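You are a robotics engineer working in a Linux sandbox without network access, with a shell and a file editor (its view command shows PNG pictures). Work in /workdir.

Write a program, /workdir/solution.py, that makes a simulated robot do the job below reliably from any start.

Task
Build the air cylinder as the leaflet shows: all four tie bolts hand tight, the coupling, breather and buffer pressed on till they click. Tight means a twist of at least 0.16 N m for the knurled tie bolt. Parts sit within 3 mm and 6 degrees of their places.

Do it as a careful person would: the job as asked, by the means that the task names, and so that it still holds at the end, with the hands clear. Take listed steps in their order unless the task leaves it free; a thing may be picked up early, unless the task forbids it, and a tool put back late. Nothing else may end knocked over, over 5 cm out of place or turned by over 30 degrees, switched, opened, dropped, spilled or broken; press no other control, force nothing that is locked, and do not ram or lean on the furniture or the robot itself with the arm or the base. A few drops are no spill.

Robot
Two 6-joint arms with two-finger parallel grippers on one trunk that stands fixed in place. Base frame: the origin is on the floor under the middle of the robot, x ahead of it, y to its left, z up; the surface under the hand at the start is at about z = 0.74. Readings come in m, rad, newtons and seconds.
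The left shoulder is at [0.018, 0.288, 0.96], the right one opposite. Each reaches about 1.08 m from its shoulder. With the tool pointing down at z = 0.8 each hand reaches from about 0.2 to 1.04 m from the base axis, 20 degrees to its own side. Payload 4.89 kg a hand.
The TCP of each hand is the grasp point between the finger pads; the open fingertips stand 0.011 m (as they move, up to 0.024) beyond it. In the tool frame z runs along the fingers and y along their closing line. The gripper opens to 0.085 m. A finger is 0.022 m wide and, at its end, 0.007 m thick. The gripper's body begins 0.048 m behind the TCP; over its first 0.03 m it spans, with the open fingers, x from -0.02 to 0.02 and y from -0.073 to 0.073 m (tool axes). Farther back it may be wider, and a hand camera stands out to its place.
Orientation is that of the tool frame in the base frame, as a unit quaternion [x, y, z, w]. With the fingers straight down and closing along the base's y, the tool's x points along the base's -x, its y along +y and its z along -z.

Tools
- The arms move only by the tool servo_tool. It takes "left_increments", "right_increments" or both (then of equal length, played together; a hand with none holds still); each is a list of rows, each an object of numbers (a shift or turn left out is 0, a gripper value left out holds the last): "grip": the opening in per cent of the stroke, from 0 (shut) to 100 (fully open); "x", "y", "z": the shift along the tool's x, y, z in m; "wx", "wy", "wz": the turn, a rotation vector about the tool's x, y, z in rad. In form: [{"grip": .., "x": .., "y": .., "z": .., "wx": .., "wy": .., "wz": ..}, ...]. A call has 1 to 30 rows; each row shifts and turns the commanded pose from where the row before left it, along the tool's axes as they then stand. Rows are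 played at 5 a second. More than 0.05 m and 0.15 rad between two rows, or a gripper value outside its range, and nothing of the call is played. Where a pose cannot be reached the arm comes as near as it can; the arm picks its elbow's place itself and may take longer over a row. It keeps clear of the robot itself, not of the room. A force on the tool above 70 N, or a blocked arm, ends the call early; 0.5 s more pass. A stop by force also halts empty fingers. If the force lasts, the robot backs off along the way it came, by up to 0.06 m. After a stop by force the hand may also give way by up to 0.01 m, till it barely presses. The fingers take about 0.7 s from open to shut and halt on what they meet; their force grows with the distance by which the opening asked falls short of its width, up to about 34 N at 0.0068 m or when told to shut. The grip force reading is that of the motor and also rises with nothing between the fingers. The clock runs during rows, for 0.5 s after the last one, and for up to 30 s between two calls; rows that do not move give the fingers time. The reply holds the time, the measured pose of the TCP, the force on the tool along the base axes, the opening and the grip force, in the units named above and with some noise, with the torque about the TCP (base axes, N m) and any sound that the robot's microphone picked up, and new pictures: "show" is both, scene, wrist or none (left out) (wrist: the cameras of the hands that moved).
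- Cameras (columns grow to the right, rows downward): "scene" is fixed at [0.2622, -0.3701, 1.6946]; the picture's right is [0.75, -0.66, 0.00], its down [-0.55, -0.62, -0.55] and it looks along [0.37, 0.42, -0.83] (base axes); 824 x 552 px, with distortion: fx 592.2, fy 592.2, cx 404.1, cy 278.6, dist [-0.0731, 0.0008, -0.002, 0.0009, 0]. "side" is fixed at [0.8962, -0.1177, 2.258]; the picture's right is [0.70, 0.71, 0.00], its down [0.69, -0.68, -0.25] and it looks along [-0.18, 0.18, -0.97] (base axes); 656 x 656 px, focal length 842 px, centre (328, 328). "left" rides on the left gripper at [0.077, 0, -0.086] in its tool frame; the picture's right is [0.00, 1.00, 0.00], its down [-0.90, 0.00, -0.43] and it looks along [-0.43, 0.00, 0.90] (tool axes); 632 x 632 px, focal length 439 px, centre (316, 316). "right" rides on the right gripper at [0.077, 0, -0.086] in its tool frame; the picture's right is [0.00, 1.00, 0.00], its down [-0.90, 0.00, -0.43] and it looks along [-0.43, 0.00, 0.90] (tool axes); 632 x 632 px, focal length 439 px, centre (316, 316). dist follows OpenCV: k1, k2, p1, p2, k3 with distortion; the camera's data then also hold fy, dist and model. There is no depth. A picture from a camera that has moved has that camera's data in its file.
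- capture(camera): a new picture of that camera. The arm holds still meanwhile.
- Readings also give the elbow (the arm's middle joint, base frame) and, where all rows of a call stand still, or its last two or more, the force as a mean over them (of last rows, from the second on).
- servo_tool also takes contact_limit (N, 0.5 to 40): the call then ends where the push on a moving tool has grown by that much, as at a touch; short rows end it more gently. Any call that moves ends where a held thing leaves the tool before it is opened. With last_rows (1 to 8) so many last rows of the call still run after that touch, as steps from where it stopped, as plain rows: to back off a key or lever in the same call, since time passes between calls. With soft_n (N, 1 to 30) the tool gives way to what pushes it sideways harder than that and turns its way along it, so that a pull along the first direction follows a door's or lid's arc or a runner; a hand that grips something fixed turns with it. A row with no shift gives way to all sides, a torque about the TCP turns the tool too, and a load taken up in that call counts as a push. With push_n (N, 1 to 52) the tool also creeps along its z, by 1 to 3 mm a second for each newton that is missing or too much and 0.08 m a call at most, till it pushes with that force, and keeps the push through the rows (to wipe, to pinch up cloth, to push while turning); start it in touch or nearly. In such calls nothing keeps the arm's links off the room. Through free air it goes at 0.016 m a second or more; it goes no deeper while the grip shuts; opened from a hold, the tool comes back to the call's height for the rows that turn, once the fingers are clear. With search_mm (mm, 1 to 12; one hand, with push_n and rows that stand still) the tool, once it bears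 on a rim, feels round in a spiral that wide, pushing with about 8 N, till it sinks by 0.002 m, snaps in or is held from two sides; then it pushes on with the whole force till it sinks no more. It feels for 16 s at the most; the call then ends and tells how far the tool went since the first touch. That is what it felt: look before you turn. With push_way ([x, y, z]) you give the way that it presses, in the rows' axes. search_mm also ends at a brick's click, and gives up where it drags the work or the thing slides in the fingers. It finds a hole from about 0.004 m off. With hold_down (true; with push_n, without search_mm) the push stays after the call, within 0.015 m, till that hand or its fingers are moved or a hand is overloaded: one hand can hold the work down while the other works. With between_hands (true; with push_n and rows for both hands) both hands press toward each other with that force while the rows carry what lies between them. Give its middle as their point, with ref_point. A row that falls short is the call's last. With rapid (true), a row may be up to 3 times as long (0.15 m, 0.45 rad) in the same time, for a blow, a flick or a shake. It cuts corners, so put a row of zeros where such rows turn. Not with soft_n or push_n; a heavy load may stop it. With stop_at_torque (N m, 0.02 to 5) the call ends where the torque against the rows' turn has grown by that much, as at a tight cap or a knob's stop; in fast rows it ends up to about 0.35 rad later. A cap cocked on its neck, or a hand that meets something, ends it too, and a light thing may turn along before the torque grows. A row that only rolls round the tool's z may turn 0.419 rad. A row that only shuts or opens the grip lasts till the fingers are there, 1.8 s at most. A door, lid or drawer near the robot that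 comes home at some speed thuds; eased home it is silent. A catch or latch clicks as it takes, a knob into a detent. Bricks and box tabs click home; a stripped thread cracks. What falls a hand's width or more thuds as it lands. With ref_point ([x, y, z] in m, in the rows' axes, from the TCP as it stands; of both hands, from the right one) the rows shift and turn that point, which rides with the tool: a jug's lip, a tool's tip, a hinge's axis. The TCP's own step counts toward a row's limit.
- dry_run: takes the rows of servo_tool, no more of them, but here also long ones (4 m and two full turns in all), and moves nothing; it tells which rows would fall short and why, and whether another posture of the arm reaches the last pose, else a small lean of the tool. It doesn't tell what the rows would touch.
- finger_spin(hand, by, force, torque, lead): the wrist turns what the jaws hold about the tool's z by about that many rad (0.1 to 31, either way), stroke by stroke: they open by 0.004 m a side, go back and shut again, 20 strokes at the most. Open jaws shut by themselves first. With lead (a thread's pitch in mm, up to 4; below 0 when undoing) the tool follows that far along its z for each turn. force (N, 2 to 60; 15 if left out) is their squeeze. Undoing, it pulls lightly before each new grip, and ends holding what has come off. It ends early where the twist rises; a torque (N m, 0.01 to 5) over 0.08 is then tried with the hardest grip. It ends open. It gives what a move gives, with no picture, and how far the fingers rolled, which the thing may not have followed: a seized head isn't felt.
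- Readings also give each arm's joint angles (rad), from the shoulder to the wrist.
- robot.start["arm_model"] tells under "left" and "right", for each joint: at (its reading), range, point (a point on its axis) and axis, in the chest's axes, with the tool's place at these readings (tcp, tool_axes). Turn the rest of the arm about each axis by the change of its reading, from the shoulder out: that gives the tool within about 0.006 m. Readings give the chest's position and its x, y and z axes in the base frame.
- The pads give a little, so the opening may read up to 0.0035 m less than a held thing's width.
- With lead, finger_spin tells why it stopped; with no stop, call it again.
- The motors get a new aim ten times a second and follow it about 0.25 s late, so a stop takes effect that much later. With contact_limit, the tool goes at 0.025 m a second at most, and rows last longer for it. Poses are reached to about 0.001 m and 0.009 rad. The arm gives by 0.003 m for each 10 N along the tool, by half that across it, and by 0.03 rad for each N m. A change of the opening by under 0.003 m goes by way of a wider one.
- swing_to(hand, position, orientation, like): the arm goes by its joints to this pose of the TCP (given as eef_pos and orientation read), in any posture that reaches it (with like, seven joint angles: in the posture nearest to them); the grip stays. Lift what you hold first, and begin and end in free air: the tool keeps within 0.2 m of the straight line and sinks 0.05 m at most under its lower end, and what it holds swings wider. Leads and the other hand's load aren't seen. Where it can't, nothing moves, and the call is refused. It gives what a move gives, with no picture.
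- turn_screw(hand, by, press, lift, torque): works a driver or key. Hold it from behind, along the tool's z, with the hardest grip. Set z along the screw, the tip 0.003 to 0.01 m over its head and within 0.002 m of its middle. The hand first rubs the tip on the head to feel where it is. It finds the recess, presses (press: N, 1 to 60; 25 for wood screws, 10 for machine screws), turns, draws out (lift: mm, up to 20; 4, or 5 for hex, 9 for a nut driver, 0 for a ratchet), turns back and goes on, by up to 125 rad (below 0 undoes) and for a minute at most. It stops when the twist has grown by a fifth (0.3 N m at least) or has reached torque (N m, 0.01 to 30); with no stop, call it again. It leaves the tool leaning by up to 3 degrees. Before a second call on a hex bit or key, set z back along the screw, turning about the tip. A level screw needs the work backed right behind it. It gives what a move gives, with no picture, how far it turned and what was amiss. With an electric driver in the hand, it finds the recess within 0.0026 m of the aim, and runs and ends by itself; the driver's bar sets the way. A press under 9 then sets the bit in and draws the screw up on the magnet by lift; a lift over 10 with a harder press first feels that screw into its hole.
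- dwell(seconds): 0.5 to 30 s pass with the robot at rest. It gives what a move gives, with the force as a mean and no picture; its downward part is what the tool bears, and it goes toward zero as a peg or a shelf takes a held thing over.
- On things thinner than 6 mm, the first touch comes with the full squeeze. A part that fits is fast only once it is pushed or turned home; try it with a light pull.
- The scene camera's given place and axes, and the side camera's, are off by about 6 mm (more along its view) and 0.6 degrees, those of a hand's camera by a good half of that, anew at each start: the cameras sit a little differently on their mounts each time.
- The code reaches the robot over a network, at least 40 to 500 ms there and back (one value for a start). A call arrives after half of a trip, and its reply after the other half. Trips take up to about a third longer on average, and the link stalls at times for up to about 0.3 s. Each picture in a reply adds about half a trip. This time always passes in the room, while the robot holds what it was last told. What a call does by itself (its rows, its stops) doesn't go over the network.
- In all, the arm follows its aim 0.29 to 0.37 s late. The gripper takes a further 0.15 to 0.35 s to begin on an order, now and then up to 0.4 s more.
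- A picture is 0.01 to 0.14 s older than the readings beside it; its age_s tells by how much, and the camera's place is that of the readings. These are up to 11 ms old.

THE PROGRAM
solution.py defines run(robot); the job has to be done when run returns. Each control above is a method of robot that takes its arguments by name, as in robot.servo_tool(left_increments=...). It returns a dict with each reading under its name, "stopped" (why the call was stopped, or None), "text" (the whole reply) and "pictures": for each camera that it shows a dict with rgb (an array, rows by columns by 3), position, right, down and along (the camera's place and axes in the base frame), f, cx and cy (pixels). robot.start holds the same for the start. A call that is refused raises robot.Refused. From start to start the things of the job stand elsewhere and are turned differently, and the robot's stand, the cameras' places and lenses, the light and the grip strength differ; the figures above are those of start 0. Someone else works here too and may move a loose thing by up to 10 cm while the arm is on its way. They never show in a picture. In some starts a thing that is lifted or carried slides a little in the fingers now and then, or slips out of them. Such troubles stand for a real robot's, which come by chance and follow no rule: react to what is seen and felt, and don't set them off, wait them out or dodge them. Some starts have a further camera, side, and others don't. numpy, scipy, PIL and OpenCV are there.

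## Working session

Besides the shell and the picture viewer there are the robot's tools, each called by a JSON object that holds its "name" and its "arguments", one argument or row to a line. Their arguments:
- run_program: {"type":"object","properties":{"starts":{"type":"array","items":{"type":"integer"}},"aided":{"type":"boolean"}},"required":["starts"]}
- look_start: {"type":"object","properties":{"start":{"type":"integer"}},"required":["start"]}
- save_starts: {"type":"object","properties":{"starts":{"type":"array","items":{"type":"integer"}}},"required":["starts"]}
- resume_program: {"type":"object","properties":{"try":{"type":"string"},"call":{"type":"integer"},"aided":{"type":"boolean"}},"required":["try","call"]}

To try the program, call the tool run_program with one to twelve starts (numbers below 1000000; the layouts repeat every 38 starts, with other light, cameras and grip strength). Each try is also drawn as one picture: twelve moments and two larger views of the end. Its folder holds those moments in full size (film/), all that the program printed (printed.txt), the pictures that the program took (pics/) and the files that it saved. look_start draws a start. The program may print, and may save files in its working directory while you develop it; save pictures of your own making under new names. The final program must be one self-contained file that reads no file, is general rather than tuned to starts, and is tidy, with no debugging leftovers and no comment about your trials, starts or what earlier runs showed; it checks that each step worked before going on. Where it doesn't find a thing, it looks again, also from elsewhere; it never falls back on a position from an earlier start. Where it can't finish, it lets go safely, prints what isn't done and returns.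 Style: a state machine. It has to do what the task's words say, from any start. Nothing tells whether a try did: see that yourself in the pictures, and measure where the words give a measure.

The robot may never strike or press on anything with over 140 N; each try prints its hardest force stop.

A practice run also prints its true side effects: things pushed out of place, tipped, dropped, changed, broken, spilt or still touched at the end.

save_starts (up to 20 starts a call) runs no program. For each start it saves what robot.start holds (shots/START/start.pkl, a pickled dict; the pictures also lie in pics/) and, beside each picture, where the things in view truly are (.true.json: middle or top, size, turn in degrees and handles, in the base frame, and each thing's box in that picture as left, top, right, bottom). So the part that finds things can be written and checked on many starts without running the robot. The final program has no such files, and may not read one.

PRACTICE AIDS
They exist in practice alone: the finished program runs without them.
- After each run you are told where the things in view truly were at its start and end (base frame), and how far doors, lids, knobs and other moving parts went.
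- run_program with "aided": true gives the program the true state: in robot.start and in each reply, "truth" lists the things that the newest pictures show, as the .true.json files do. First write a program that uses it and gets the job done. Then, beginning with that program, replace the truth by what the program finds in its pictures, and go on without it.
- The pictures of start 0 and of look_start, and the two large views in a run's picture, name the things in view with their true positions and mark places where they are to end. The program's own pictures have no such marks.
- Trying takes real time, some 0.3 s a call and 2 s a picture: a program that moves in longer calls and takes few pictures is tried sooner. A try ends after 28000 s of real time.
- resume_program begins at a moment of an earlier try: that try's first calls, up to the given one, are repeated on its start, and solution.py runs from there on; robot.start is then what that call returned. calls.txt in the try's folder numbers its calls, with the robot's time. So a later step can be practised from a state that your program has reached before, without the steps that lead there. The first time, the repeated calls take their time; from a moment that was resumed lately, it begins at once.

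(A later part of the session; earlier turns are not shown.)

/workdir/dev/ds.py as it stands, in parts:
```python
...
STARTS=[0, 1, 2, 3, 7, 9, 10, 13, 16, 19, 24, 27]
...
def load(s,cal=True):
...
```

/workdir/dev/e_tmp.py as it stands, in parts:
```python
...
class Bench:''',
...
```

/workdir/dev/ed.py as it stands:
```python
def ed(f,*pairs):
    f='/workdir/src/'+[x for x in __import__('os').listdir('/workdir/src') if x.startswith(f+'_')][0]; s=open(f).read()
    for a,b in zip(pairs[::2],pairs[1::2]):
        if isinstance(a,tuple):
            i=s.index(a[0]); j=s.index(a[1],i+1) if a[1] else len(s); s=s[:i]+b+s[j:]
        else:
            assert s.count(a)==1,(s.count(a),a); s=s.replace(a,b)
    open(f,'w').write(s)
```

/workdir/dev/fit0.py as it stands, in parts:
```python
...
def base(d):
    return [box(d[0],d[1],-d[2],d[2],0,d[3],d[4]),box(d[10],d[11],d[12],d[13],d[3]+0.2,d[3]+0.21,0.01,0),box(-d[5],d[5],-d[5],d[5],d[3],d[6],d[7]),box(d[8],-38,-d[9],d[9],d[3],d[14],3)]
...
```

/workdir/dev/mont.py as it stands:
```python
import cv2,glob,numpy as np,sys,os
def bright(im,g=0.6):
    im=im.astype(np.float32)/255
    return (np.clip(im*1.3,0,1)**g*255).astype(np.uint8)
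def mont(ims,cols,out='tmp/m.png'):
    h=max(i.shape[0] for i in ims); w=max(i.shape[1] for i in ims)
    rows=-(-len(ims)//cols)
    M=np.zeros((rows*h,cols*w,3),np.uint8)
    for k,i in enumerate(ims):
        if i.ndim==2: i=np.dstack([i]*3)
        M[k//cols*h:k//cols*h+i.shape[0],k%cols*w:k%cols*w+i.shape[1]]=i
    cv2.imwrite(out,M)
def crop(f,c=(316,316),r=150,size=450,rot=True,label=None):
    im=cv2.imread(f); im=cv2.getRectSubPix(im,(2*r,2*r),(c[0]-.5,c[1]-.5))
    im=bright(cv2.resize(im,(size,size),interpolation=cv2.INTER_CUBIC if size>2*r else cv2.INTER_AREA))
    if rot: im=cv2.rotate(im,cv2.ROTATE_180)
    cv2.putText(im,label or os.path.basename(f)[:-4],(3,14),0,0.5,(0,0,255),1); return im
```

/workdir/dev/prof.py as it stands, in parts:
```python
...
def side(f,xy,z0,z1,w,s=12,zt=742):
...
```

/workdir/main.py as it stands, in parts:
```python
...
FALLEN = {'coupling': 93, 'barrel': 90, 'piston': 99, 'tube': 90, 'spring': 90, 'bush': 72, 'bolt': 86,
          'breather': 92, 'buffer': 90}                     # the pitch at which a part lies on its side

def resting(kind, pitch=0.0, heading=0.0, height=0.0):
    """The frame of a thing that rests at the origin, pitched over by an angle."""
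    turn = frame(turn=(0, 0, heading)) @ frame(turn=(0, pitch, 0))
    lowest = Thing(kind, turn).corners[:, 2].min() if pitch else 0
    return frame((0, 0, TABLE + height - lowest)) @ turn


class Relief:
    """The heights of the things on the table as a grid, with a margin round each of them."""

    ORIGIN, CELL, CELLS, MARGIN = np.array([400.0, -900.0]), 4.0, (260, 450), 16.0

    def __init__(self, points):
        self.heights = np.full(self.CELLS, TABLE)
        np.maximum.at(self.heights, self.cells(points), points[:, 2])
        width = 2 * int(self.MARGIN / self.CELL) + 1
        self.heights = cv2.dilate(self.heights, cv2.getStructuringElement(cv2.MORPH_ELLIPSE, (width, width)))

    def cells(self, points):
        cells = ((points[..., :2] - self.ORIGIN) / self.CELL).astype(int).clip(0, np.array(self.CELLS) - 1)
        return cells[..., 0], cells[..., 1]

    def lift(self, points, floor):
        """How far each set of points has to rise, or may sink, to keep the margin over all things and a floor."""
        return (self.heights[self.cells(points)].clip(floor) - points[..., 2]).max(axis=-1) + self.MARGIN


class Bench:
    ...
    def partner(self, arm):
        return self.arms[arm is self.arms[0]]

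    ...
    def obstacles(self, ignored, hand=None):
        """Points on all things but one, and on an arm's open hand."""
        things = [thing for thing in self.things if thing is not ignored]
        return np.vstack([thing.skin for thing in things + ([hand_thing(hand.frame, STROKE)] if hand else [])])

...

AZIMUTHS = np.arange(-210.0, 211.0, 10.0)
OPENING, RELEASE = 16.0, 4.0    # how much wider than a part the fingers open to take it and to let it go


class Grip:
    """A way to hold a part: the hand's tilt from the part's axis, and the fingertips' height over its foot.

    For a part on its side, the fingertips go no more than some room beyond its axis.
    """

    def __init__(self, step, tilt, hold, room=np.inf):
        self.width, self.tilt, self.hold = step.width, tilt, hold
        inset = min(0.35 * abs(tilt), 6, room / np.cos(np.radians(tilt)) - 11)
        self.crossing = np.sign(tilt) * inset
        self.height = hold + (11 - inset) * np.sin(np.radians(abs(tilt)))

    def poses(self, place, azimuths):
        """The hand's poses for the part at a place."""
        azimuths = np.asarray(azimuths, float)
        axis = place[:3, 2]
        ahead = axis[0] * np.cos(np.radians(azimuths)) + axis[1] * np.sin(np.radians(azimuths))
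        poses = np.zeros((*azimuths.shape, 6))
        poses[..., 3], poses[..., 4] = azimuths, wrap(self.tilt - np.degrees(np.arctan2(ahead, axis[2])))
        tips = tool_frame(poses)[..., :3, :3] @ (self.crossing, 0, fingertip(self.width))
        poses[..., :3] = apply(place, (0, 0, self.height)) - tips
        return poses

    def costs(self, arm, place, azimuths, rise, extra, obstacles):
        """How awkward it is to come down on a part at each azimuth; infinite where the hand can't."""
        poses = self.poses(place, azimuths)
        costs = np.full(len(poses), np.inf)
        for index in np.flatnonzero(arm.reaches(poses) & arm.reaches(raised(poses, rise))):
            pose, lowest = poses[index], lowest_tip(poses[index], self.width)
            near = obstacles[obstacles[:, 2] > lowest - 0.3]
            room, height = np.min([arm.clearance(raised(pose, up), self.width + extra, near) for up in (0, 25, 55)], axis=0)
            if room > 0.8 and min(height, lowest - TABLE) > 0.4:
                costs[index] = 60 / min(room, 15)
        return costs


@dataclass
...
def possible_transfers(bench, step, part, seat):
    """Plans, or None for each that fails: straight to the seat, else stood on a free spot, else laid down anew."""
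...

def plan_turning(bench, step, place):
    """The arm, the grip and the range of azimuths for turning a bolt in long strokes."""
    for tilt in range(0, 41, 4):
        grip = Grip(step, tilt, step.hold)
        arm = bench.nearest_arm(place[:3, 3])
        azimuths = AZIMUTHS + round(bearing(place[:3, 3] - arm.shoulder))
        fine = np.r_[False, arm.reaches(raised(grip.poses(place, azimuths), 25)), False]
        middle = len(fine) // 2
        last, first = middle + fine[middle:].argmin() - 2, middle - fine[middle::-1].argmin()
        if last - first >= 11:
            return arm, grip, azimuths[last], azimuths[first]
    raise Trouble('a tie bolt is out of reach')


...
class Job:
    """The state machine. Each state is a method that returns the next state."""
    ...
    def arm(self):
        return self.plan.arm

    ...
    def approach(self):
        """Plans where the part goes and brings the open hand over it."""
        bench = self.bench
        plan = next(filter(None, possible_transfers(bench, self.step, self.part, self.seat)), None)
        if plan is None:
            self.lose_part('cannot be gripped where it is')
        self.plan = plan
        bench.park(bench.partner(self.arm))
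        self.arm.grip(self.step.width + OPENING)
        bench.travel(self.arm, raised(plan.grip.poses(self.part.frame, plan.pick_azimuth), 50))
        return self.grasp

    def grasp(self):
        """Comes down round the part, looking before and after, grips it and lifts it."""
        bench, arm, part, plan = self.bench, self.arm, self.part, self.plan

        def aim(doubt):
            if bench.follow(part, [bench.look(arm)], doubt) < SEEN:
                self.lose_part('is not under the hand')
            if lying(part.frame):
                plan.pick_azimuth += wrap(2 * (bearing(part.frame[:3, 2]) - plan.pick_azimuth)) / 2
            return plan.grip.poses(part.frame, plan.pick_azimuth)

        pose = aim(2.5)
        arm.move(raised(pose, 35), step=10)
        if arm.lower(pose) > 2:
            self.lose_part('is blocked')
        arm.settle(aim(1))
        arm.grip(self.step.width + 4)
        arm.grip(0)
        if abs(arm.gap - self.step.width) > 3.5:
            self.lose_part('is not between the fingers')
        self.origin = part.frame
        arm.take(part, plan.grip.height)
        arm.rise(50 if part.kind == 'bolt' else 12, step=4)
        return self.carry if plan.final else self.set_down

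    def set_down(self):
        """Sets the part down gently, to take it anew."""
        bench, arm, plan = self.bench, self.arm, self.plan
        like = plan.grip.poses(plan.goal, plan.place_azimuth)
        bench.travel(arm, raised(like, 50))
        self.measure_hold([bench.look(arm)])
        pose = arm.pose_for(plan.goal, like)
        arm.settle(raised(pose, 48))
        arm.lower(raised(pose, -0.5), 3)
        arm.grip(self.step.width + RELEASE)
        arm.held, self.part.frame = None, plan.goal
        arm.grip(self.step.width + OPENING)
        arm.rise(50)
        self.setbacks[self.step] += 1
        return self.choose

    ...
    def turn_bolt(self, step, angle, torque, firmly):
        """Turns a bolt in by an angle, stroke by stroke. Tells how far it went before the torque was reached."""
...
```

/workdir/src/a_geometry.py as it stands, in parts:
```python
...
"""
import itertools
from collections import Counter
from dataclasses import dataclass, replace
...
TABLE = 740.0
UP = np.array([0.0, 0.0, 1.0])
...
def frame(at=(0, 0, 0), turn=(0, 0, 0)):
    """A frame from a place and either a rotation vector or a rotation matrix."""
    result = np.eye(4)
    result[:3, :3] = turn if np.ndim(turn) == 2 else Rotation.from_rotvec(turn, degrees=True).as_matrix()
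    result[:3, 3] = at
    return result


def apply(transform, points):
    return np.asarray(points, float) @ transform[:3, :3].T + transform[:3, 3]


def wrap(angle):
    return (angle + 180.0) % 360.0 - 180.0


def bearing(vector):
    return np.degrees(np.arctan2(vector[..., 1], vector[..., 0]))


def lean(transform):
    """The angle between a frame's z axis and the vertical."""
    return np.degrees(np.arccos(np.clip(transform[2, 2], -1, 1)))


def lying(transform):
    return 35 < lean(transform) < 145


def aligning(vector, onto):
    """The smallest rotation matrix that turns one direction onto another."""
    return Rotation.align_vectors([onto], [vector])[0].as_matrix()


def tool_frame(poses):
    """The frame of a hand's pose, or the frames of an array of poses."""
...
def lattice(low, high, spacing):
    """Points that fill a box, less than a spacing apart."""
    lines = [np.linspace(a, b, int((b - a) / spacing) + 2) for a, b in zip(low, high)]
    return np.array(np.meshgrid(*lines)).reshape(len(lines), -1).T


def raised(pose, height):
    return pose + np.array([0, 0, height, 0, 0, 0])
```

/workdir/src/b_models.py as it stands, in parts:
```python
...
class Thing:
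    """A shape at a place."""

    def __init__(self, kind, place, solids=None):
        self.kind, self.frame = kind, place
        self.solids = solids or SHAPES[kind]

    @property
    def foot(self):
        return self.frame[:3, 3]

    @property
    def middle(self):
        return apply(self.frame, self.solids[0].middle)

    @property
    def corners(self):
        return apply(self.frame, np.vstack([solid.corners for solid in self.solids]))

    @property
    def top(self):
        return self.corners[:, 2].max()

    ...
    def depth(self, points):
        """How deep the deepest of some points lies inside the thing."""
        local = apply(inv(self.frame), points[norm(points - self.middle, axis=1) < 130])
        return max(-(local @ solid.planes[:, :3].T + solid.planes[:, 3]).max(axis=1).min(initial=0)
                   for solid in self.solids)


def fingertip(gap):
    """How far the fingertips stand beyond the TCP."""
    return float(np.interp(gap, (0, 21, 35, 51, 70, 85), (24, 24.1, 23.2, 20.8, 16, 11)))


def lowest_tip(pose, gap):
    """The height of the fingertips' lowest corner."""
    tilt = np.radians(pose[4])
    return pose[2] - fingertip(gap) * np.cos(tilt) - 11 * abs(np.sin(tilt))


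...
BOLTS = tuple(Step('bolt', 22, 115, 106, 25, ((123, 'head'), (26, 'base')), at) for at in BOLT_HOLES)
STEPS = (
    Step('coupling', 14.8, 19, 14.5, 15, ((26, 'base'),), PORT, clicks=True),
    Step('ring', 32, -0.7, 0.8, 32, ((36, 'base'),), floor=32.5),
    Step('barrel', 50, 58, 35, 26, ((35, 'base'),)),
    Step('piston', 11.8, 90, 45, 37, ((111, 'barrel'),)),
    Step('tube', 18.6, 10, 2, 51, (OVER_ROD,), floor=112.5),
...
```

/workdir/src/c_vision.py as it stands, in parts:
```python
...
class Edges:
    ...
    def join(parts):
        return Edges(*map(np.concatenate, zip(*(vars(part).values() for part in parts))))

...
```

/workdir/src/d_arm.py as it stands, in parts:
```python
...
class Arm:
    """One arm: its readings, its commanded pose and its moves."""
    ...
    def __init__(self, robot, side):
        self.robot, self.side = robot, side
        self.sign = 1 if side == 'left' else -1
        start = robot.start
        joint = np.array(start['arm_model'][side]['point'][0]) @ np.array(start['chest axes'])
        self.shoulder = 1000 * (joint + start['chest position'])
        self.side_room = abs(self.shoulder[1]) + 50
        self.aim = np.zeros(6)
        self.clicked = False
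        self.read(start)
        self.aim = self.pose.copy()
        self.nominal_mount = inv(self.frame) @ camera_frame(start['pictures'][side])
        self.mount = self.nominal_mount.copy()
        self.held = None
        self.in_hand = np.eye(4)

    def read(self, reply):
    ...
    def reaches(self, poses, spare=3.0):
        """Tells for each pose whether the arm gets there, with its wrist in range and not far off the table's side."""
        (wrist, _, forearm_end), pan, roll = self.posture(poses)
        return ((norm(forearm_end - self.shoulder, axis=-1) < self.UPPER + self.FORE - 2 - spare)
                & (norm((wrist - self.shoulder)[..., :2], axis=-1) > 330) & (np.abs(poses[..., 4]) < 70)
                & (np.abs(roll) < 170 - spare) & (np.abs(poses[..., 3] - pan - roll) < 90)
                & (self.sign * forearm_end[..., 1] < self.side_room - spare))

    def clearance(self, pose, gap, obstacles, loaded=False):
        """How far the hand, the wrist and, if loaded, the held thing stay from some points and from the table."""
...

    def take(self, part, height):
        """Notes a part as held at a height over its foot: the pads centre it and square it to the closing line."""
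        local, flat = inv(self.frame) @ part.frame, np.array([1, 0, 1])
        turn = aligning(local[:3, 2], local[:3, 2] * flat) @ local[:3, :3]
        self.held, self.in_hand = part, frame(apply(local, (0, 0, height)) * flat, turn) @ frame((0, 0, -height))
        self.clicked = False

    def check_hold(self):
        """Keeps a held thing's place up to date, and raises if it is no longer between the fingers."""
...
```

```bash
cd /workdir && rm dev/e_tmp.py && cat > dev/t_dry.py <<'EOF'
# kinematic dry run of the state machine with ideal perception
from ds import *
import copy,traceback
def world(s):
    f=f'tmp/world{s}.pkl'
    if not os.path.exists(f):
        A,V,W,T=load(s,False); W=[(w.kind,w.frame) for w in W if w.kind!='leaflet']
        if ('leaflet',0) in T:
            t=T['leaflet',0]; W.append(('leaflet',frame([*np.array(t['centre'][:2])*1000,740],(0,0,t['yaw']+90))@frame((-96.5,0,0))))
        st=A['left'].robot.start
        for p in st['pictures'].values(): p['rgb']=None
        pickle.dump((st,W),open(f,'wb'))
    return pickle.load(open(f,'rb'))
G={}
def play(self,poses,**k):
    B=G['B']; G['rows']+=len(poses)-1
    if not self.reaches(poses,spare=-1).all(): G['notes'].append(f"REACH:{G['state']}")
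    if G['travel']:
        ob=B.obstacles(self.held,B.partner(self))
        c=np.array([self.clearance(p,self.gap,ob,self.held) for p in poses]); lim=min(8,c[0].min()-1,c[-1].min()-1)
        if c.min()<min(lim,5) or c.min()<0 and not self.held: G['notes'].append(f"CLOSE:{G['state']}:{c.min(0).round()}@{c.min(1).argmin()}/{len(c)}")
        if self.held and G.get('verbose'): print(self.held.kind,[round((tool_frame(p)@self.in_hand)[2,3]-TABLE) for p in poses])
    self.aim=poses[-1].copy(); self.pose=self.aim.copy(); self.frame=tool_frame(self.aim); return not('stop_at_torque' in k and k['stop_at_torque']>0.2)
Arm.play=play
def grip(self,gap): self.gap=G['J'].step.width if gap==0 and G['state']=='grasp' else min(gap,85)
Arm.grip=grip
def ptc(self): self.clicked=True
Arm.push_to_click=ptc
_tr=Bench.travel
def travel(self,*a,**k):
    G['travel']=1
    try: _tr(self,*a,**k)
    finally: G['travel']=0
Bench.travel=travel
Bench.look=lambda s,a:1; Bench.gone=lambda *a:False; Bench.follow=lambda *a,**k:1
def fit(*a,**k): return 1
def fit_either(*a,**k): return 1
def turn_to_vent(*a): pass
def turn_to_hole(*a): pass
Job.locate_base=lambda *a:0; Job.measure_hold=lambda s,v:s.arm.check_hold()
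def enlist(s,*a,**k): s.bench.things.append(s.part); return [s.part]
Job.enlist=enlist
def make(s):
    st,W=world(s); J=Job(types.SimpleNamespace(start=st,Refused=KeyError)); B=J.bench
    B.things=[Thing(*w) for w in W]; J.base=[t for t in B.things if t.kind=='base'][0]
    B.area[:,1]=J.base.foot[1]+np.array([-620,620]); B.area[0,0]=J.base.foot[0]-229
    for a,e in zip(B.arms,B.area[::-1,1]): a.side_room=max(a.side_room,abs(e)+35)
    G.update(J=J,B=B,rows=0,notes=[],travel=0,state=''); return J
def go(J,until):
    state=J.choose; out=[]
    while state and not until():
        G['state']=state.__name__
        if state.__name__=='run_down':
            for b in BOLTS: J.turn_bolt(b,100,0.1,False)
            J.tight=True; state=J.choose; continue
        try: state=state()
        except Trouble as e: out.append(f"FAIL {G['state']} {e}"); break
        if G['state']=='approach' and J.plan: p=J.plan; out.append(f"{J.step.kind[:4]}:{p.arm.side[0]}{p.grip.tilt}"+('' if p.final else f'R{lean(p.goal):.0f}'))
    return out
def whole(s):
    t0=time.time(); J=make(s); out=go(J,lambda:False); return f"{s} {' '.join(out)} rows {G['rows']} {G['notes']} {time.time()-t0:.0f}s"
def scene(seed,kinds=None):
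    R=np.random.default_rng(seed); s=STARTS[seed%12]; J=make(s); B=J.bench
    kinds=kinds or ['coupling','bolt','bolt','bolt','breather','spring','tube','bush','buffer','piston','barrel']
    kind=kinds[R.integers(len(kinds))]; pitch=FALLEN.get(kind,180); kind=kind.rstrip('!'); idx=R.choice([i for i,st in enumerate(STEPS) if st.kind==kind])
    for i,st in enumerate(STEPS[:idx+1]):
        J.step=st; p=min([t for t in J.loose if t.kind==st.kind],key=lambda t:norm(t.foot-J.base.foot))
        if i<idx: p.frame=J.seat; J.built[st]=p
    J.tight=True; home=p.foot.copy()
    while True:
        t=R.random(); spot=(home*t+J.base.foot*(1-t))[:2]+R.normal(0,40,2); h=R.uniform(-180,180)
        p.frame=frame((*spot,0))@resting(kind,pitch,h)
        if p.corners[:,0].min()>B.area[0,0] and all(o.depth(p.skin)<=0 and p.depth(o.skin)<=0 for o in B.things if o is not p): break
    gap=cKDTree(B.obstacles(p)).query(p.skin)[0].min()
    return J,STEPS[idx],f"{seed} s{s} {kind} at {spot.round()} h{h:.0f} gap {gap:.0f}"
def fallen(seed):
    t0=time.time(); J,st,label=scene(seed,sys.argv[4:]); out=go(J,lambda:st in J.built)
    return st in J.built,f"{label} {' '.join(out)} {G['notes']} {time.time()-t0:.0f}s"
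if __name__=='__main__':
    from multiprocessing import Pool
    if sys.argv[1]=='one': G['verbose']=1; print(whole(int(sys.argv[2])))
    if sys.argv[1]=='whole':
        for r in Pool(2).imap(whole,STARTS): print(r,flush=True)
    if sys.argv[1]=='fallen':
        n=0;ok=0
        for good,r in Pool(2).imap(fallen,range(int(sys.argv[2]),int(sys.argv[3]))):
            n+=1; ok+=good
            if not good or '[]' not in r or os.environ.get('V'): print(r,flush=True)
        print(ok,'of',n)
EOF
timeout 500 python dev/t_dry.py one 0
```

```text
coupling [12, 16, 30, 44, 44, 44, 44, 44, 44, 44, 44, 44, 44, 44, 44, 44, 44, 44]Traceback (most recent call last):
  File "/workdir/dev/t_dry.py", line 81, in <module>
    if sys.argv[1]=='one': G['verbose']=1; print(whole(int(sys.argv[2])))
                                                 ~~~~~^^^^^^^^^^^^^^^^^^
  File "/workdir/dev/t_dry.py", line 61, in whole
    t0=time.time(); J=make(s); out=go(J,lambda:False); return f"{s} {' '.join(out)} rows {G['rows']} {G['notes']} {time.time()-t0:.0f}s"
                                   ~~^^^^^^^^^^^^^^^^
  File "/workdir/dev/t_dry.py", line 56, in go
    try: state=state()
               ~~~~~^^
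  File "main.py", line 1517, in verify
    if not self.seated([self.bench.look(arm) for arm in self.bench.arms]):
           ~~~~~~~~~~~^^^^^^^^^^^^^^^^^^^^^^^^^^^^^^^^^^^^^^^^^^^^^^^^^^^
  File "main.py", line 1298, in seated
    score = fit(self.part, views, self.bench.things, (0.7, 0.7, 1.5, 0.5, 0.5, 2 * (self.step.kind == 'head')))
  File "main.py", line 534, in fit
    edges = trace_all(thing, views, others, reach)
  File "main.py", line 491, in trace_all
    traces = [view.trace(thing, others, min(3 + reach_mm * view.scale(thing.middle), 45)) for view in views]
              ^^^^^^^^^^
AttributeError: 'int' object has no attribute 'trace'
```

```bash
cd /workdir && python - <<'EOF'
s=open('dev/t_dry.py').read()
s=s.replace("Job.locate_base=","import ds; ds.fit=fit; ds.fit_either=fit_either; ds.turn_to_vent=turn_to_vent; ds.turn_to_hole=turn_to_hole\nJob.locate_base=")
open('dev/t_dry.py','w').write(s)
EOF
timeout 500 python dev/t_dry.py one 0
```

```text
coupling [12, 16, 30, 44, 44, 44, 44, 44, 44, 44, 44, 44, 44, 44, 44, 44, 44, 44]
ring [36, 35, 35, 35, 35, 35, 35, 35, 35, 35, 35, 44, 54, 54, 54, 54, 54, 54, 54, 54, 54, 54, 54, 54, 54]
barrel [12, 16, 16, 33, 50, 67, 67, 67, 67, 67, 67, 67, 67, 62, 58, 56, 55, 54, 53, 53]
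piston [12, 16, 16, 16, 16, 16, 16, 16, 26, 26, 47, 67, 88, 108, 129, 129, 129, 129, 129, 129, 129, 129, 129, 129, 129, 129, 129]
tube [12, 16, 24, 24, 24, 24, 24, 24, 16, 16, 16, 16, 16, 16, 16, 16, 38, 60, 82, 105, 127, 149, 171, 171, 171, 171, 171, 171, 171, 171, 171, 171, 171, 171, 171]
spring [12, 16, 16, 16, 16, 16, 16, 16, 16, 16, 16, 26, 50, 74, 98, 123, 147, 171, 171, 171, 171, 171, 171, 171, 171, 171, 171, 171, 171, 171]
head [12, 16, 16, 16, 16, 16, 16, 16, 16, 16, 16, 16, 16, 20, 35, 50, 74, 98, 122, 147, 171, 171, 171, 171, 171, 171, 171, 171, 171, 171, 171, 171, 171]
bush [12, 34, 34, 37, 61, 85, 103, 122, 146, 171, 171, 171, 171, 171, 171, 171, 171, 171, 171, 171, 171, 171, 171, 171]
bolt [56, 66, 66, 66, 49, 33, 16, 16, 16, 16, 16, 16, 16, 16, 16, 41, 66, 91, 116, 141, 141, 141, 141, 141, 141, 141, 141, 141, 141, 141, 141]
bolt [56, 66, 66, 66, 66, 66, 85, 104, 122, 141, 141, 141, 141, 141, 141, 141, 141, 141, 141, 141, 141, 141]
bolt [56, 66, 66, 66, 66, 66, 66, 66, 66, 66, 91, 116, 141, 141, 141, 141, 141, 141, 141, 141, 141, 141, 141, 141, 141]
bolt [56, 66, 66, 66, 66, 66, 50, 34, 34, 34, 34, 34, 34, 34, 34, 25, 16, 16, 41, 66, 91, 116, 141, 141, 141, 141, 141, 141, 141, 141, 141, 141, 141, 141, 141]
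breather [12, 24, 34, 34, 34, 34, 34, 34, 34, 34, 34, 34, 34, 34, 32, 54, 76, 97, 119, 141, 146, 152, 160, 169, 169, 169, 169, 160, 155, 150, 146, 144, 143, 142, 141, 141]
buffer [12, 16, 16, 16, 38, 60, 83, 105, 127, 149, 171, 171, 171, 171, 171, 171, 171, 171, 171, 171, 171, 171, 171, 171, 171]
The air cylinder is built.
0 coup:l0 ring:r0 barr:l0 pist:l0 tube:l0 spri:l0 head:l0 bush:r5 bolt:r15 bolt:r0 bolt:r10 bolt:r5 brea:r0 buff:l0 rows 2303 [] 18s
```

```bash
cd /workdir && timeout 280 python dev/t_dry.py whole | grep -v "is built" | sed 's/ coup.*rows/ rows/' ; V=1 timeout 290 python dev/t_dry.py fallen 0 70
```

```text
0 rows 2303 [] 21s
1 rows 2314 ['REACH:inspect', 'REACH:inspect'] 18s
2 rows 2422 [] 19s
3 rows 2381 [] 19s
7 rows 2307 [] 17s
9 rows 2532 ['REACH:inspect', 'REACH:inspect'] 19s
10 rows 2322 [] 16s
13 rows 2418 ['REACH:inspect'] 15s
16 rows 2303 ['CLOSE:carry:[ 4. 16.]@18/36'] 17s
19 rows 2373 ['CLOSE:approach:[ 1. 57.]@12/21', 'CLOSE:carry:[-1. 12.]@3/33'] 20s
24 rows 2425 ['CLOSE:carry:[ 4. 34.]@21/31'] 17s
27 rows 2372 ['REACH:inspect', 'REACH:inspect'] 20s
0 s0 piston at [707. 305.] h16 gap 49 pist:l60R0 pist:l0 [] 3s
1 s1 spring at [733. 115.] h-68 gap 19 spri:l70R90 spri:l30R0 spri:l5 [] 9s
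2 s2 piston at [748. 132.] h-81 gap 38 pist:l60R0 pist:r0 [] 2s
3 s3 buffer at [759. 145.] h84 gap 15 FAIL approach the buffer cannot be gripped where it is [] 44s
4 s7 bush at [707. -14.] h134 gap 22 bush:r30R0 bush:l0 [] 4s
5 s9 bush at [ 798. -112.] h-161 gap 33 bush:l30R0 bush:r10 [] 3s
6 s10 breather at [987. -11.] h118 gap 56 FAIL approach the breather cannot be gripped where it is [] 36s
7 s13 barrel at [650. 408.] h107 gap 50 barr:l30R0 barr:l0 ['REACH:inspect'] 2s
8 s16 bush at [ 851. -357.] h133 gap 10 FAIL approach the bush cannot be gripped where it is [] 34s
9 s19 breather at [ 934. -256.] h-170 gap 45 brea:r-70R92 brea:l30R0 brea:r0 [] 12s
10 s24 buffer at [637. 100.] h27 gap 84 buff:l70R90 buff:l40R0 buff:l0 [] 14s
11 s27 bolt at [922. -61.] h59 gap 25 FAIL approach the bolt cannot be gripped where it is [] 9s
12 s0 tube at [708. 469.] h-54 gap 41 tube:l70R90 tube:l30R0 tube:l0 [] 10s
13 s1 piston at [836. 288.] h-152 gap 45 pist:l60R0 pist:l5 [] 2s
14 s2 bolt at [ 886. -285.] h-12 gap 4 FAIL approach the bolt cannot be gripped where it is [] 12s
15 s3 barrel at [757. 315.] h26 gap 41 barr:l50R0 barr:l0 [] 2s
16 s7 spring at [838. 142.] h44 gap 57 spri:l70R90 spri:l30R0 spri:l0 [] 11s
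17 s9 buffer at [ 892. -128.] h-103 gap 1 buff:r45R0 buff:r10 [] 4s
18 s10 piston at [888. 198.] h-9 gap 3 FAIL approach the piston cannot be gripped where it is [] 16s
19 s13 tube at [680. 166.] h-68 gap 38 tube:l45R0 tube:l0 ['REACH:inspect'] 3s
20 s16 piston at [871. 219.] h-33 gap 71 FAIL approach the piston cannot be gripped where it is [] 8s
21 s19 bolt at [ 870. -219.] h-25 gap 23 FAIL approach the bolt cannot be gripped where it is [] 13s
22 s24 buffer at [701. 181.] h-161 gap 31 buff:l35R0 buff:l0 [] 3s
23 s27 coupling at [921. -28.] h55 gap 4 FAIL approach the coupling cannot be gripped where it is [] 26s
24 s0 breather at [ 741. -245.] h115 gap 4 FAIL approach the breather cannot be gripped where it is [] 43s
25 s1 spring at [834. -91.] h-179 gap 3 spri:l-70R90 spri:l30R0 spri:l5 [] 7s
26 s2 piston at [871.  27.] h113 gap 11 pist:l50R0 pist:r0 [] 2s
27 s3 coupling at [ 937. -106.] h-74 gap 2 FAIL approach the coupling cannot be gripped where it is [] 22s
28 s7 bush at [624. -67.] h-162 gap 107 bush:l30R0 bush:l0 [] 4s
29 s9 barrel at [914. 116.] h123 gap 29 barr:l35R0 barr:r5 [] 2s
30 s10 bolt at [837. -68.] h-36 gap 6 FAIL approach the bolt cannot be gripped where it is [] 9s
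31 s13 tube at [602. 176.] h69 gap 69 tube:l30R0 tube:l0 ['REACH:inspect'] 2s
32 s16 piston at [816. 271.] h67 gap 71 pist:l35R0 pist:l0 [] 2s
33 s19 piston at [733.  52.] h-139 gap 40 pist:l35R0 pist:r0 [] 2s
34 s24 coupling at [942. 116.] h-6 gap 4 FAIL approach the coupling cannot be gripped where it is [] 15s
35 s27 bolt at [938. -50.] h179 gap 11 FAIL approach the bolt cannot be gripped where it is [] 11s
36 s0 breather at [ 733. -130.] h66 gap 11 FAIL approach the breather cannot be gripped where it is [] 43s
37 s1 bolt at [ 925. -309.] h77 gap 18 FAIL approach the bolt cannot be gripped where it is [] 11s
38 s2 bolt at [ 813. -270.] h8 gap 28 FAIL approach the bolt cannot be gripped where it is [] 10s
39 s3 barrel at [835. 232.] h29 gap 6 barr:l70R90 barr:l45R0 barr:l0 [] 5s
40 s7 tube at [764. 142.] h69 gap 57 tube:l-70R90 tube:l30R0 tube:l0 [] 9s
41 s9 bush at [ 813. -104.] h126 gap 16 bush:r30R0 bush:r10 [] 3s
42 s10 coupling at [773. -49.] h-134 gap 10 FAIL approach the coupling cannot be gripped where it is [] 24s
43 s13 spring at [802. 332.] h-80 gap 3 FAIL approach the spring cannot be gripped where it is ['REACH:inspect'] 19s
44 s16 bush at [ 877. -332.] h64 gap 27 bush:r45R0 bush:l0 [] 4s
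45 s19 barrel at [ 754. -137.] h112 gap 11 barr:r30R0 barr:r0 [] 2s
46 s24 spring at [830. 342.] h83 gap 65 spri:l30R0 spri:l0 [] 2s
47 s27 bolt at [831. -56.] h5 gap 22 FAIL approach the bolt cannot be gripped where it is [] 13s
48 s0 bolt at [ 855. -118.] h-173 gap 5 bolt:l35 [] 3s
49 s1 coupling at [784.   9.] h-173 gap 3 coup:l35R0 coup:l0 [] 3s
```

```bash
cd /workdir/dev && cat > e_tmp.py <<'EOF'
from ed import ed
ed('a','import itertools\n','import functools\nimport itertools\n',
'''def aligning(''','''def inverted(transform):
    return lean(transform) >= 145


def aligning(''')
ed('e',("AZIMUTHS = np","def plan_turning"),
'''AZIMUTHS = np.arange(-210.0, 211.0, 10.0)
RELEASE = 4.0       # how much wider than a part the fingers open to let it go
SHAFTS = {'bolt': ((22, 124), (5.6, 88), (5.6, 55)), 'piston': ((11.8, 40), (11.8, 70), (11.8, 100))}   # width, height


@dataclass(eq=False)
class Grip:
    """A way to hold a part: the point at a height on its axis lies at a point between the pads."""

    width: float
    height: float
    point: tuple            # in the tool's axes, from the middle of the fingertips
    tilt: float             # of the hand from the part's axis; with a turn, from the vertical
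    awkwardness: float
    hold: float = 0.0       # height of the fingertips over the part's foot
    turn: float = None      # of the hand from the heading of a part that stays on its side
    opening: float = 10.0   # how much wider than the part the fingers open to take it

    @classmethod
    def over_end(cls, width, tilt, hold, room=np.inf, opening=10.0):
        """From the part's top. For a part on its side, the fingertips go no more than some room below its axis."""
        inset = min(0.35 * abs(tilt), 6, room / np.cos(np.radians(tilt)) - 11)
        height = hold + (11 - inset) * np.sin(np.radians(abs(tilt)))
        return cls(width, height, (np.sign(tilt) * inset, 0, 0), tilt, abs(tilt), hold, opening=opening)

    def azimuths(self, place):
        return bearing(place[:3, 2]) + (self.turn or 0) + np.arange(-360, 361, 180) if lying(place) else AZIMUTHS

    def poses(self, place, azimuths):
        """The hand's poses for the part at a place."""
        azimuths = np.asarray(azimuths, float)
        axis = place[:3, 2] if self.turn is None else UP
        ahead = axis[0] * np.cos(np.radians(azimuths)) + axis[1] * np.sin(np.radians(azimuths))
        poses = np.zeros((*azimuths.shape, 6))
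        poses[..., 3], poses[..., 4] = azimuths, wrap(self.tilt - np.degrees(np.arctan2(ahead, axis[2])))
        offsets = tool_frame(poses)[..., :3, :3] @ (self.point + fingertip(self.width) * UP)
        poses[..., :3] = apply(place, (0, 0, self.height)) - offsets
        return poses

    def costs(self, arm, place, azimuths, rise, extra, obstacles):
        """How tight it is to come down on a part at each azimuth; infinite where the hand can't."""
        poses = self.poses(place, azimuths)
        costs = np.full(len(poses), np.inf)
        for index in np.flatnonzero(arm.reaches(poses) & arm.reaches(raised(poses, rise))):
            pose, lowest = poses[index], lowest_tip(poses[index], self.width)
            near = obstacles[obstacles[:, 2] > lowest - 0.3]
            rooms = [arm.clearance(raised(pose, up), self.width + extra, near) for up in (0, 25, 55)]
            room, height = np.min(rooms, axis=0)
            if room > 0.8 and min(height, lowest - TABLE) > 0.4:
                costs[index] = 60 / min(room, 15)
        return costs


def upright_grips(step, part):
    """The grips with which a part that stands or lies can be held upright."""
    if lying(part.frame):
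        room = apply(part.frame, (0, 0, step.waist + 8))[2] - part.bottom - 1.5
        return [Grip.over_end(step.width, tilt, step.waist, room) for tilt in (30, 35, 40, 45, -45, 52, -52, 60, -60)]
    hold = max(step.hold, 1.2) if part.foot[2] < TABLE + 22 else step.hold
    return [Grip.over_end(step.width, tilt, hold, opening=16) for tilt in range(0, 56, 5)] + [
        replace(Grip.over_end(step.width, tilt, hold, opening=6), awkwardness=60) for tilt in range(0, 46, 15)]


def laying_grips(step, part):
    """The grips with which a part that lies or stands on its head can be laid down somewhere else."""
    if inverted(part.frame):
        width = np.ptp(min(part.solids, key=lambda solid: solid.middle[2]).corners[:, 0])
        return [Grip(width, 8, (6, 0, 0), 180 + tilt, tilt) for tilt in (30, 37, 45)]
    length = np.ptp(part.corners @ part.frame[:3, 2])
    holds = [(width, height, 0, 0) for width, height in SHAFTS.get(step.kind, [(step.width, 0.7 * length)])]
    if length < 60:
        holds += [(length, length / 2, 90, offset) for offset in (-4, 4)]
    grips = []
    for (width, height, turn, offset), tilt in itertools.product(holds, (0, 15, -15, 30, -30, 42)):
        room = min(apply(part.frame, (0, 0, height))[2] - part.bottom - 1.3, 11)
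        slant = np.radians(tilt)
        depth = (room - abs(np.sin(slant)) * 11 - np.sin(slant) * offset) / np.cos(slant)
        grips.append(Grip(width, height, (-offset, 0, -depth), tilt, abs(tilt) + turn / 4, turn=turn))
    return grips


@dataclass
class Transfer:
    """A plan for taking a part to its seat, or to a spot on the table from where it can go on."""

    arm: Arm
    grip: Grip
    pick_azimuth: float
    place_azimuth: float
    goal: np.ndarray
    final: bool


def plan_transfer(bench, step, part, obstacles, grips, places, final=False):
    """Chooses the arm, the grip and the azimuths for taking a part to the first of some places that it can get to."""
    @functools.cache
    def picking(grip, arm):
        starts, away = grip.azimuths(part.frame), part.foot - arm.shoulder
        costs = grip.costs(arm, part.frame, starts, 65, grip.opening, obstacles)
        return grip.awkwardness + costs + 0.03 * np.abs(starts - bearing(away)) + 0.01 * norm(away)

    options = list(itertools.product(sorted(grips, key=lambda grip: grip.awkwardness), bench.arms))
    if all(np.isinf(picking(*option)).all() for option in options):
        return None
    best, least = None, np.inf
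    for place in places:
        turn = wrap(bearing(place[:3, 0]) - bearing(part.frame[:3, 0])) if step.kind == 'head' else 0
        for grip, arm in options:
            if grip.awkwardness > least or picking(grip, arm).min() >= least:
                continue
            starts, ends = grip.azimuths(part.frame), grip.azimuths(place) + turn % 10
            goal = frame((0, 0, final * max(0, step.floor - grip.hold - step.seat))) @ place
            rise = TABLE + step.gates[0][0] + 22 - goal[2, 3] if final else 65
            placing = grip.costs(arm, goal, ends, rise, RELEASE if final else grip.opening, obstacles)
            costs = picking(grip, arm)[:, None] + placing + 0.06 * np.abs(ends + arm.sign * 20)
            if step.kind == 'head':
                costs[np.abs(wrap(ends - starts[:, None] - turn)) > 1] = np.inf
            if costs.min() < least:
                pick, put = np.unravel_index(costs.argmin(), costs.shape)
                best, least = Transfer(arm, grip, starts[pick], ends[put], goal, final), costs.min()
        if best:
            break
    return best


def free_spots(bench, part, obstacles):
    """A few roomy spots on the table, near a part and well within reach."""
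    spots = lattice((bench.area[0, 0] + 75, -400), (900, 400), 15)
    merits = np.minimum(cKDTree(obstacles[:, :2]).query(spots)[0], 90) - 0.05 * np.abs(spots[:, 1])
    merits -= 0.04 * norm(spots - part.middle[:2], axis=1)
    for _ in range(8):
        spot = spots[merits.argmax()]
        merits[norm(spots - spot, axis=1) < 70] = -np.inf
        yield frame((*spot, 0))


def plan_next_transfer(bench, step, part, seat):
    """Plans to take a part straight to its seat, else to stand it on a free spot, else to lay it down handily."""
    obstacles = bench.obstacles(part)
    spots = list(free_spots(bench, part, obstacles))

    def onward(thing):
        plan = functools.partial(plan_transfer, bench, step, thing, obstacles, upright_grips(step, thing))
        if step.kind == 'bolt':
            return plan([seat], final=True)
        turns = (0, 60, -60, 120, -120) if step.kind == 'head' else [0]
        direct = None if lying(thing.frame) else plan([seat], final=True)
        return direct or plan(spot @ resting(step.kind, 0, turn) for spot in spots for turn in turns)

    def handy_places():
        for spot, heading in itertools.product(spots, (110, -110, 70, -70, 140, -140, 180, 40, -40)):
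            laid = Thing(step.kind, spot @ resting(step.kind, FALLEN[step.kind], heading))
            if cKDTree(laid.skin).query(obstacles, distance_upper_bound=25)[0].min() > 20 and onward(laid):
                yield spot @ resting(step.kind, 88, heading) if inverted(part.frame) else laid.frame

    transfer = None if inverted(part.frame) else onward(part)
    if transfer is None and lean(part.frame) > 35:
        transfer = plan_transfer(bench, step, part, obstacles, laying_grips(step, part), handy_places())
    return transfer


''',
"grip = Grip(step, tilt, step.hold)","grip = Grip.over_end(step.width, tilt, step.hold)",
("def resting(","class Relief"),'''def resting(kind, pitch=0.0, heading=0.0, height=0.0):
    """The frame of a thing that rests over the origin, pitched over by an angle."""
    thing = Thing(kind, frame(turn=(0, 0, heading)) @ frame(turn=(0, pitch, 0)))
    under = np.append(thing.skin.mean(axis=0)[:2], thing.bottom) if pitch else 0
    return frame((TABLE + height) * UP - under) @ thing.frame


''')
ed('b','''    @property
    def skin''','''    @property
    def bottom(self):
        return self.corners[:, 2].min()

    @property
    def skin''')
ed('f',"plan = next(filter(None, possible_transfers(bench, self.step, self.part, self.seat)), None)","plan = plan_next_transfer(bench, self.step, self.part, self.seat)",
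"self.arm.grip(self.step.width + OPENING)","self.arm.grip(plan.grip.width + plan.grip.opening)",
"plan.pick_azimuth += wrap(2 * (bearing(part.frame[:3, 2]) - plan.pick_azimuth)) / 2","plan.pick_azimuth = min(plan.grip.azimuths(part.frame), key=lambda new: abs(new - plan.pick_azimuth))",
'''        arm.grip(self.step.width + 4)
        arm.grip(0)
        if abs(arm.gap - self.step.width) > 3.5:''','''        arm.grip(plan.grip.width + 4)
        arm.grip(0)
        if abs(arm.gap - plan.grip.width) > 3.5:''',
'''        arm.grip(self.step.width + RELEASE)
        arm.held, self.part.frame = None, plan.goal
        arm.grip(self.step.width + OPENING)''','''        arm.grip(plan.grip.width + RELEASE)
        arm.held, self.part.frame = None, plan.goal
        arm.grip(plan.grip.width + plan.grip.opening)''')
ed('d',("    def take(self","        self.clicked = False\n\n    def check"),'''    def take(self, part, height):
        """Notes a part as held at a height over its foot: the pads centre it and square it to the closing line."""
        local, flat = inv(self.frame) @ part.frame, np.array([1, 0, 1])
        axis = local[:3, 2]
        turn = aligning(axis, axis * (flat if abs(axis[1]) < 0.7 else 1 - flat)) @ local[:3, :3]
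        self.held, self.in_hand = part, frame(apply(local, (0, 0, height)) * flat, turn) @ frame((0, 0, -height))
''')
EOF
python e_tmp.py; cd ..; sed -i "s/G\['J'\].step.width if gap==0/G['J'].plan.grip.width if gap==0/; s/{p.grip.tilt}\"/{p.grip.tilt}{'' if p.grip.turn is None else 't%d'%p.grip.turn}\"/" dev/t_dry.py; V=1 timeout 550 python dev/t_dry.py fallen 0 70
```

```text
0 s0 piston at [707. 305.] h16 gap 48 pist:l52R0 pist:l0 [] 2s
1 s1 spring at [733. 115.] h-68 gap 40 spri:l0t0R90 FAIL inspect the left arm has no clear way ['REACH:set_down', 'REACH:set_down', 'REACH:set_down'] 4s
2 s2 piston at [748. 132.] h-81 gap 50 pist:l60R0 pist:r0 [] 2s
3 s3 buffer at [759. 145.] h84 gap 15 buff:l35R0 buff:l0 [] 3s
4 s7 bush at [707. -14.] h134 gap 14 bush:r30R0 bush:l0 [] 3s
5 s9 bush at [ 798. -112.] h-161 gap 22 bush:l30R0 bush:r10 [] 3s
6 s10 breather at [987. -11.] h118 gap 68 brea:r30t90R92 brea:r40R0 brea:l0 [] 6s
7 s13 barrel at [633. 323.] h-72 gap 13 barr:l30R0 barr:l0 ['REACH:inspect'] 1s
8 s16 bush at [ 851. -357.] h133 gap 21 bush:r15t0R72 FAIL inspect the right arm has no clear way ['REACH:set_down', 'REACH:set_down', 'REACH:set_down'] 4s
9 s19 breather at [ 934. -256.] h-170 gap 51 brea:r0t0R92 brea:r30R0 brea:r0 [] 5s
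10 s24 buffer at [637. 100.] h27 gap 91 buff:l0t0R90 FAIL inspect the left arm has no clear way ['REACH:set_down', 'REACH:set_down', 'REACH:set_down'] 3s
11 s27 bolt at [893. -75.] h145 gap 14 FAIL approach the bolt cannot be gripped where it is [] 1s
12 s0 tube at [708. 469.] h-54 gap 53 tube:l0t0R90 FAIL inspect the left arm has no clear way ['REACH:set_down', 'REACH:set_down', 'REACH:set_down'] 3s
13 s1 piston at [836. 288.] h-152 gap 70 pist:l-52R0 pist:l5 [] 2s
14 s2 bolt at [ 857. -344.] h92 gap 24 bolt:r60 [] 1s
15 s3 barrel at [757. 315.] h26 gap 8 barr:l40R0 barr:l0 [] 2s
16 s7 spring at [838. 142.] h44 gap 37 spri:l-60R0 spri:l0 [] 4s
17 s9 buffer at [ 911. -148.] h85 gap 15 buff:r15t0R90 FAIL inspect the right arm has no clear way ['REACH:set_down', 'REACH:set_down', 'REACH:set_down'] 3s
18 s10 piston at [888. 198.] h-9 gap 8 pist:l0t0R99 FAIL inspect the left arm has no clear way ['REACH:set_down', 'REACH:set_down', 'REACH:set_down'] 4s
19 s13 tube at [680. 166.] h-68 gap 43 tube:l-52R0 tube:l0 ['REACH:inspect'] 3s
20 s16 piston at [871. 219.] h-33 gap 70 pist:l0t0R99 FAIL inspect the left arm has no clear way ['REACH:set_down', 'REACH:set_down', 'REACH:set_down'] 2s
21 s19 bolt at [ 837. -353.] h-86 gap 5 FAIL approach the bolt cannot be gripped where it is [] 1s
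22 s24 buffer at [724. 161.] h-15 gap 3 FAIL approach the buffer cannot be gripped where it is [] 1s
23 s27 coupling at [921. -28.] h55 gap 3 coup:r15t90R93 coup:l-52R0 coup:l0 [] 3s
24 s0 breather at [ 741. -245.] h115 gap 8 brea:r15t90R92 FAIL approach the right arm has no clear way [] 3s
25 s1 spring at [834. -91.] h-179 gap 3 FAIL approach the spring cannot be gripped where it is [] 1s
26 s2 piston at [781.  40.] h20 gap 16 pist:l0t0R99 FAIL inspect the left arm has no clear way ['REACH:set_down', 'REACH:set_down', 'REACH:set_down'] 3s
27 s3 coupling at [ 944. -248.] h130 gap 21 FAIL approach the coupling cannot be gripped where it is [] 1s
28 s7 bush at [624. -67.] h-162 gap 96 bush:l30R0 bush:r0 [] 2s
29 s9 barrel at [914. 116.] h123 gap 33 barr:l40R0 barr:r5 [] 2s
30 s10 bolt at [837. -68.] h-36 gap 26 bolt:r0t0R86 bolt:l35 ['REACH:set_down', 'REACH:set_down', 'REACH:set_down', 'REACH:inspect', 'CLOSE:inspect:[ -62. -276.]@0/52'] 3s
31 s13 tube at [602. 176.] h69 gap 83 tube:l40R0 tube:l0 ['REACH:inspect'] 2s
32 s16 piston at [816. 271.] h67 gap 43 pist:l35R0 pist:l0 [] 2s
33 s19 piston at [792.  99.] h32 gap 8 pist:l0t0R99 FAIL inspect the left arm has no clear way ['REACH:set_down', 'REACH:set_down', 'REACH:set_down'] 3s
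34 s24 coupling at [942. 116.] h-6 gap 25 coup:l15t0R93 FAIL inspect the left arm has no clear way ['REACH:set_down', 'REACH:set_down', 'REACH:set_down'] 3s
35 s27 bolt at [938. -50.] h179 gap 13 FAIL approach the bolt cannot be gripped where it is [] 1s
36 s0 breather at [ 733. -130.] h66 gap 13 brea:r0t90R92 FAIL approach the right arm has no clear way [] 3s
37 s1 bolt at [ 925. -309.] h77 gap 8 FAIL approach the bolt cannot be gripped where it is [] 1s
38 s2 bolt at [ 813. -270.] h8 gap 17 bolt:r0t0R86 FAIL inspect the right arm has no clear way ['REACH:set_down', 'REACH:set_down', 'REACH:set_down'] 3s
39 s3 barrel at [833. 421.] h159 gap 27 barr:l30R0 barr:l0 [] 2s
40 s7 tube at [764. 142.] h69 gap 51 tube:l-60R0 tube:l0 [] 2s
41 s9 bush at [ 813. -104.] h126 gap 9 bush:r30R0 bush:r10 [] 3s
42 s10 coupling at [773. -49.] h-134 gap 25 coup:l45R0 coup:l0 [] 2s
43 s13 spring at [802. 332.] h-80 gap 31 spri:l0t0R90 FAIL inspect the left arm has no clear way ['REACH:inspect', 'REACH:set_down', 'REACH:set_down', 'REACH:set_down'] 2s
44 s16 bush at [ 877. -332.] h64 gap 23 bush:r45R0 bush:r0 ['CLOSE:set_down:[1. 8.]@2/32'] 2s
45 s19 barrel at [666. -38.] h-104 gap 88 FAIL approach the left arm has no clear way [] 1s
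46 s24 spring at [830. 342.] h83 gap 36 spri:l30R0 spri:l0 [] 1s
47 s27 bolt at [831. -56.] h5 gap 17 bolt:r15t0R86 FAIL inspect the right arm has no clear way ['REACH:set_down', 'REACH:set_down', 'REACH:set_down'] 3s
48 s0 bolt at [ 855. -118.] h-173 gap 2 bolt:r0t0R86 FAIL approach the right arm has no clear way [] 2s
49 s1 coupling at [747.  36.] h97 gap 28 coup:l52R0 coup:l0 [] 2s
50 s2 buffer at [854.   8.] h-35 gap 21 buff:l15t0R90 FAIL inspect the left arm has no clear way ['REACH:set_down', 'REACH:set_down', 'REACH:set_down'] 3s
51 s3 breather at [747. -19.] h-125 gap 15 brea:r-60R0 FAIL inspect the right arm has no clear way [] 2s
52 s7 barrel at [953.  -7.] h-92 gap 50 barr:r42t0R90 barr:l40R0 barr:l0 [] 3s
53 s9 buffer at [ 981. -209.] h-142 gap 64 buff:r-60R0 buff:r10 [] 3s
54 s10 bolt at [843. -15.] h153 gap 10 bolt:r0t0R86 bolt:l35 [] 3s
55 s13 barrel at [636. 412.] h-3 gap 65 barr:l40R0 barr:l0 ['REACH:inspect'] 1s
56 s16 breather at [732. -64.] h99 gap 25 brea:l-15t0R92 brea:r30R0 brea:r0 [] 5s
57 s19 coupling at [ 703. -158.] h-154 gap 62 FAIL approach the left arm has no clear way [] 2s
58 s24 spring at [822. 336.] h162 gap 39 spri:l40R0 spri:l0 [] 2s
59 s27 buffer at [826. -53.] h-143 gap 15 buff:r15t90R90 buff:r30R0 buff:l0 [] 5s
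60 s0 bolt at [ 809. -126.] h180 gap 4 FAIL approach the bolt cannot be gripped where it is [] 0s
61 s1 breather at [ 699. -345.] h-24 gap 21 brea:r52R0 brea:l0 [] 5s
62 s2 breather at [ 842. -471.] h70 gap 21 brea:r0t90R92 brea:r30R0 brea:r0 [] 5s
63 s3 spring at [747. 558.] h-108 gap 154 spri:l30R0 spri:l0 [] 2s
64 s7 spring at [737. 148.] h129 gap 42 FAIL approach the right arm has no clear way [] 2s
65 s9 bolt at [ 919. -222.] h147 gap 11 bolt:r30 [] 2s
66 s10 barrel at [863. 466.] h83 gap 29 barr:l40R0 barr:l0 [] 2s
67 s13 buffer at [642. 251.] h114 gap 80 buff:l30R0 buff:l0 ['REACH:inspect'] 3s
68 s16 spring at [682. 420.] h171 gap 278 spri:l35R0 spri:l0 [] 2s
69 s19 coupling at [ 767. -169.] h116 gap 8 coup:r0t90R93 coup:l-60R0 coup:l0 [] 4s
41 of 70
```

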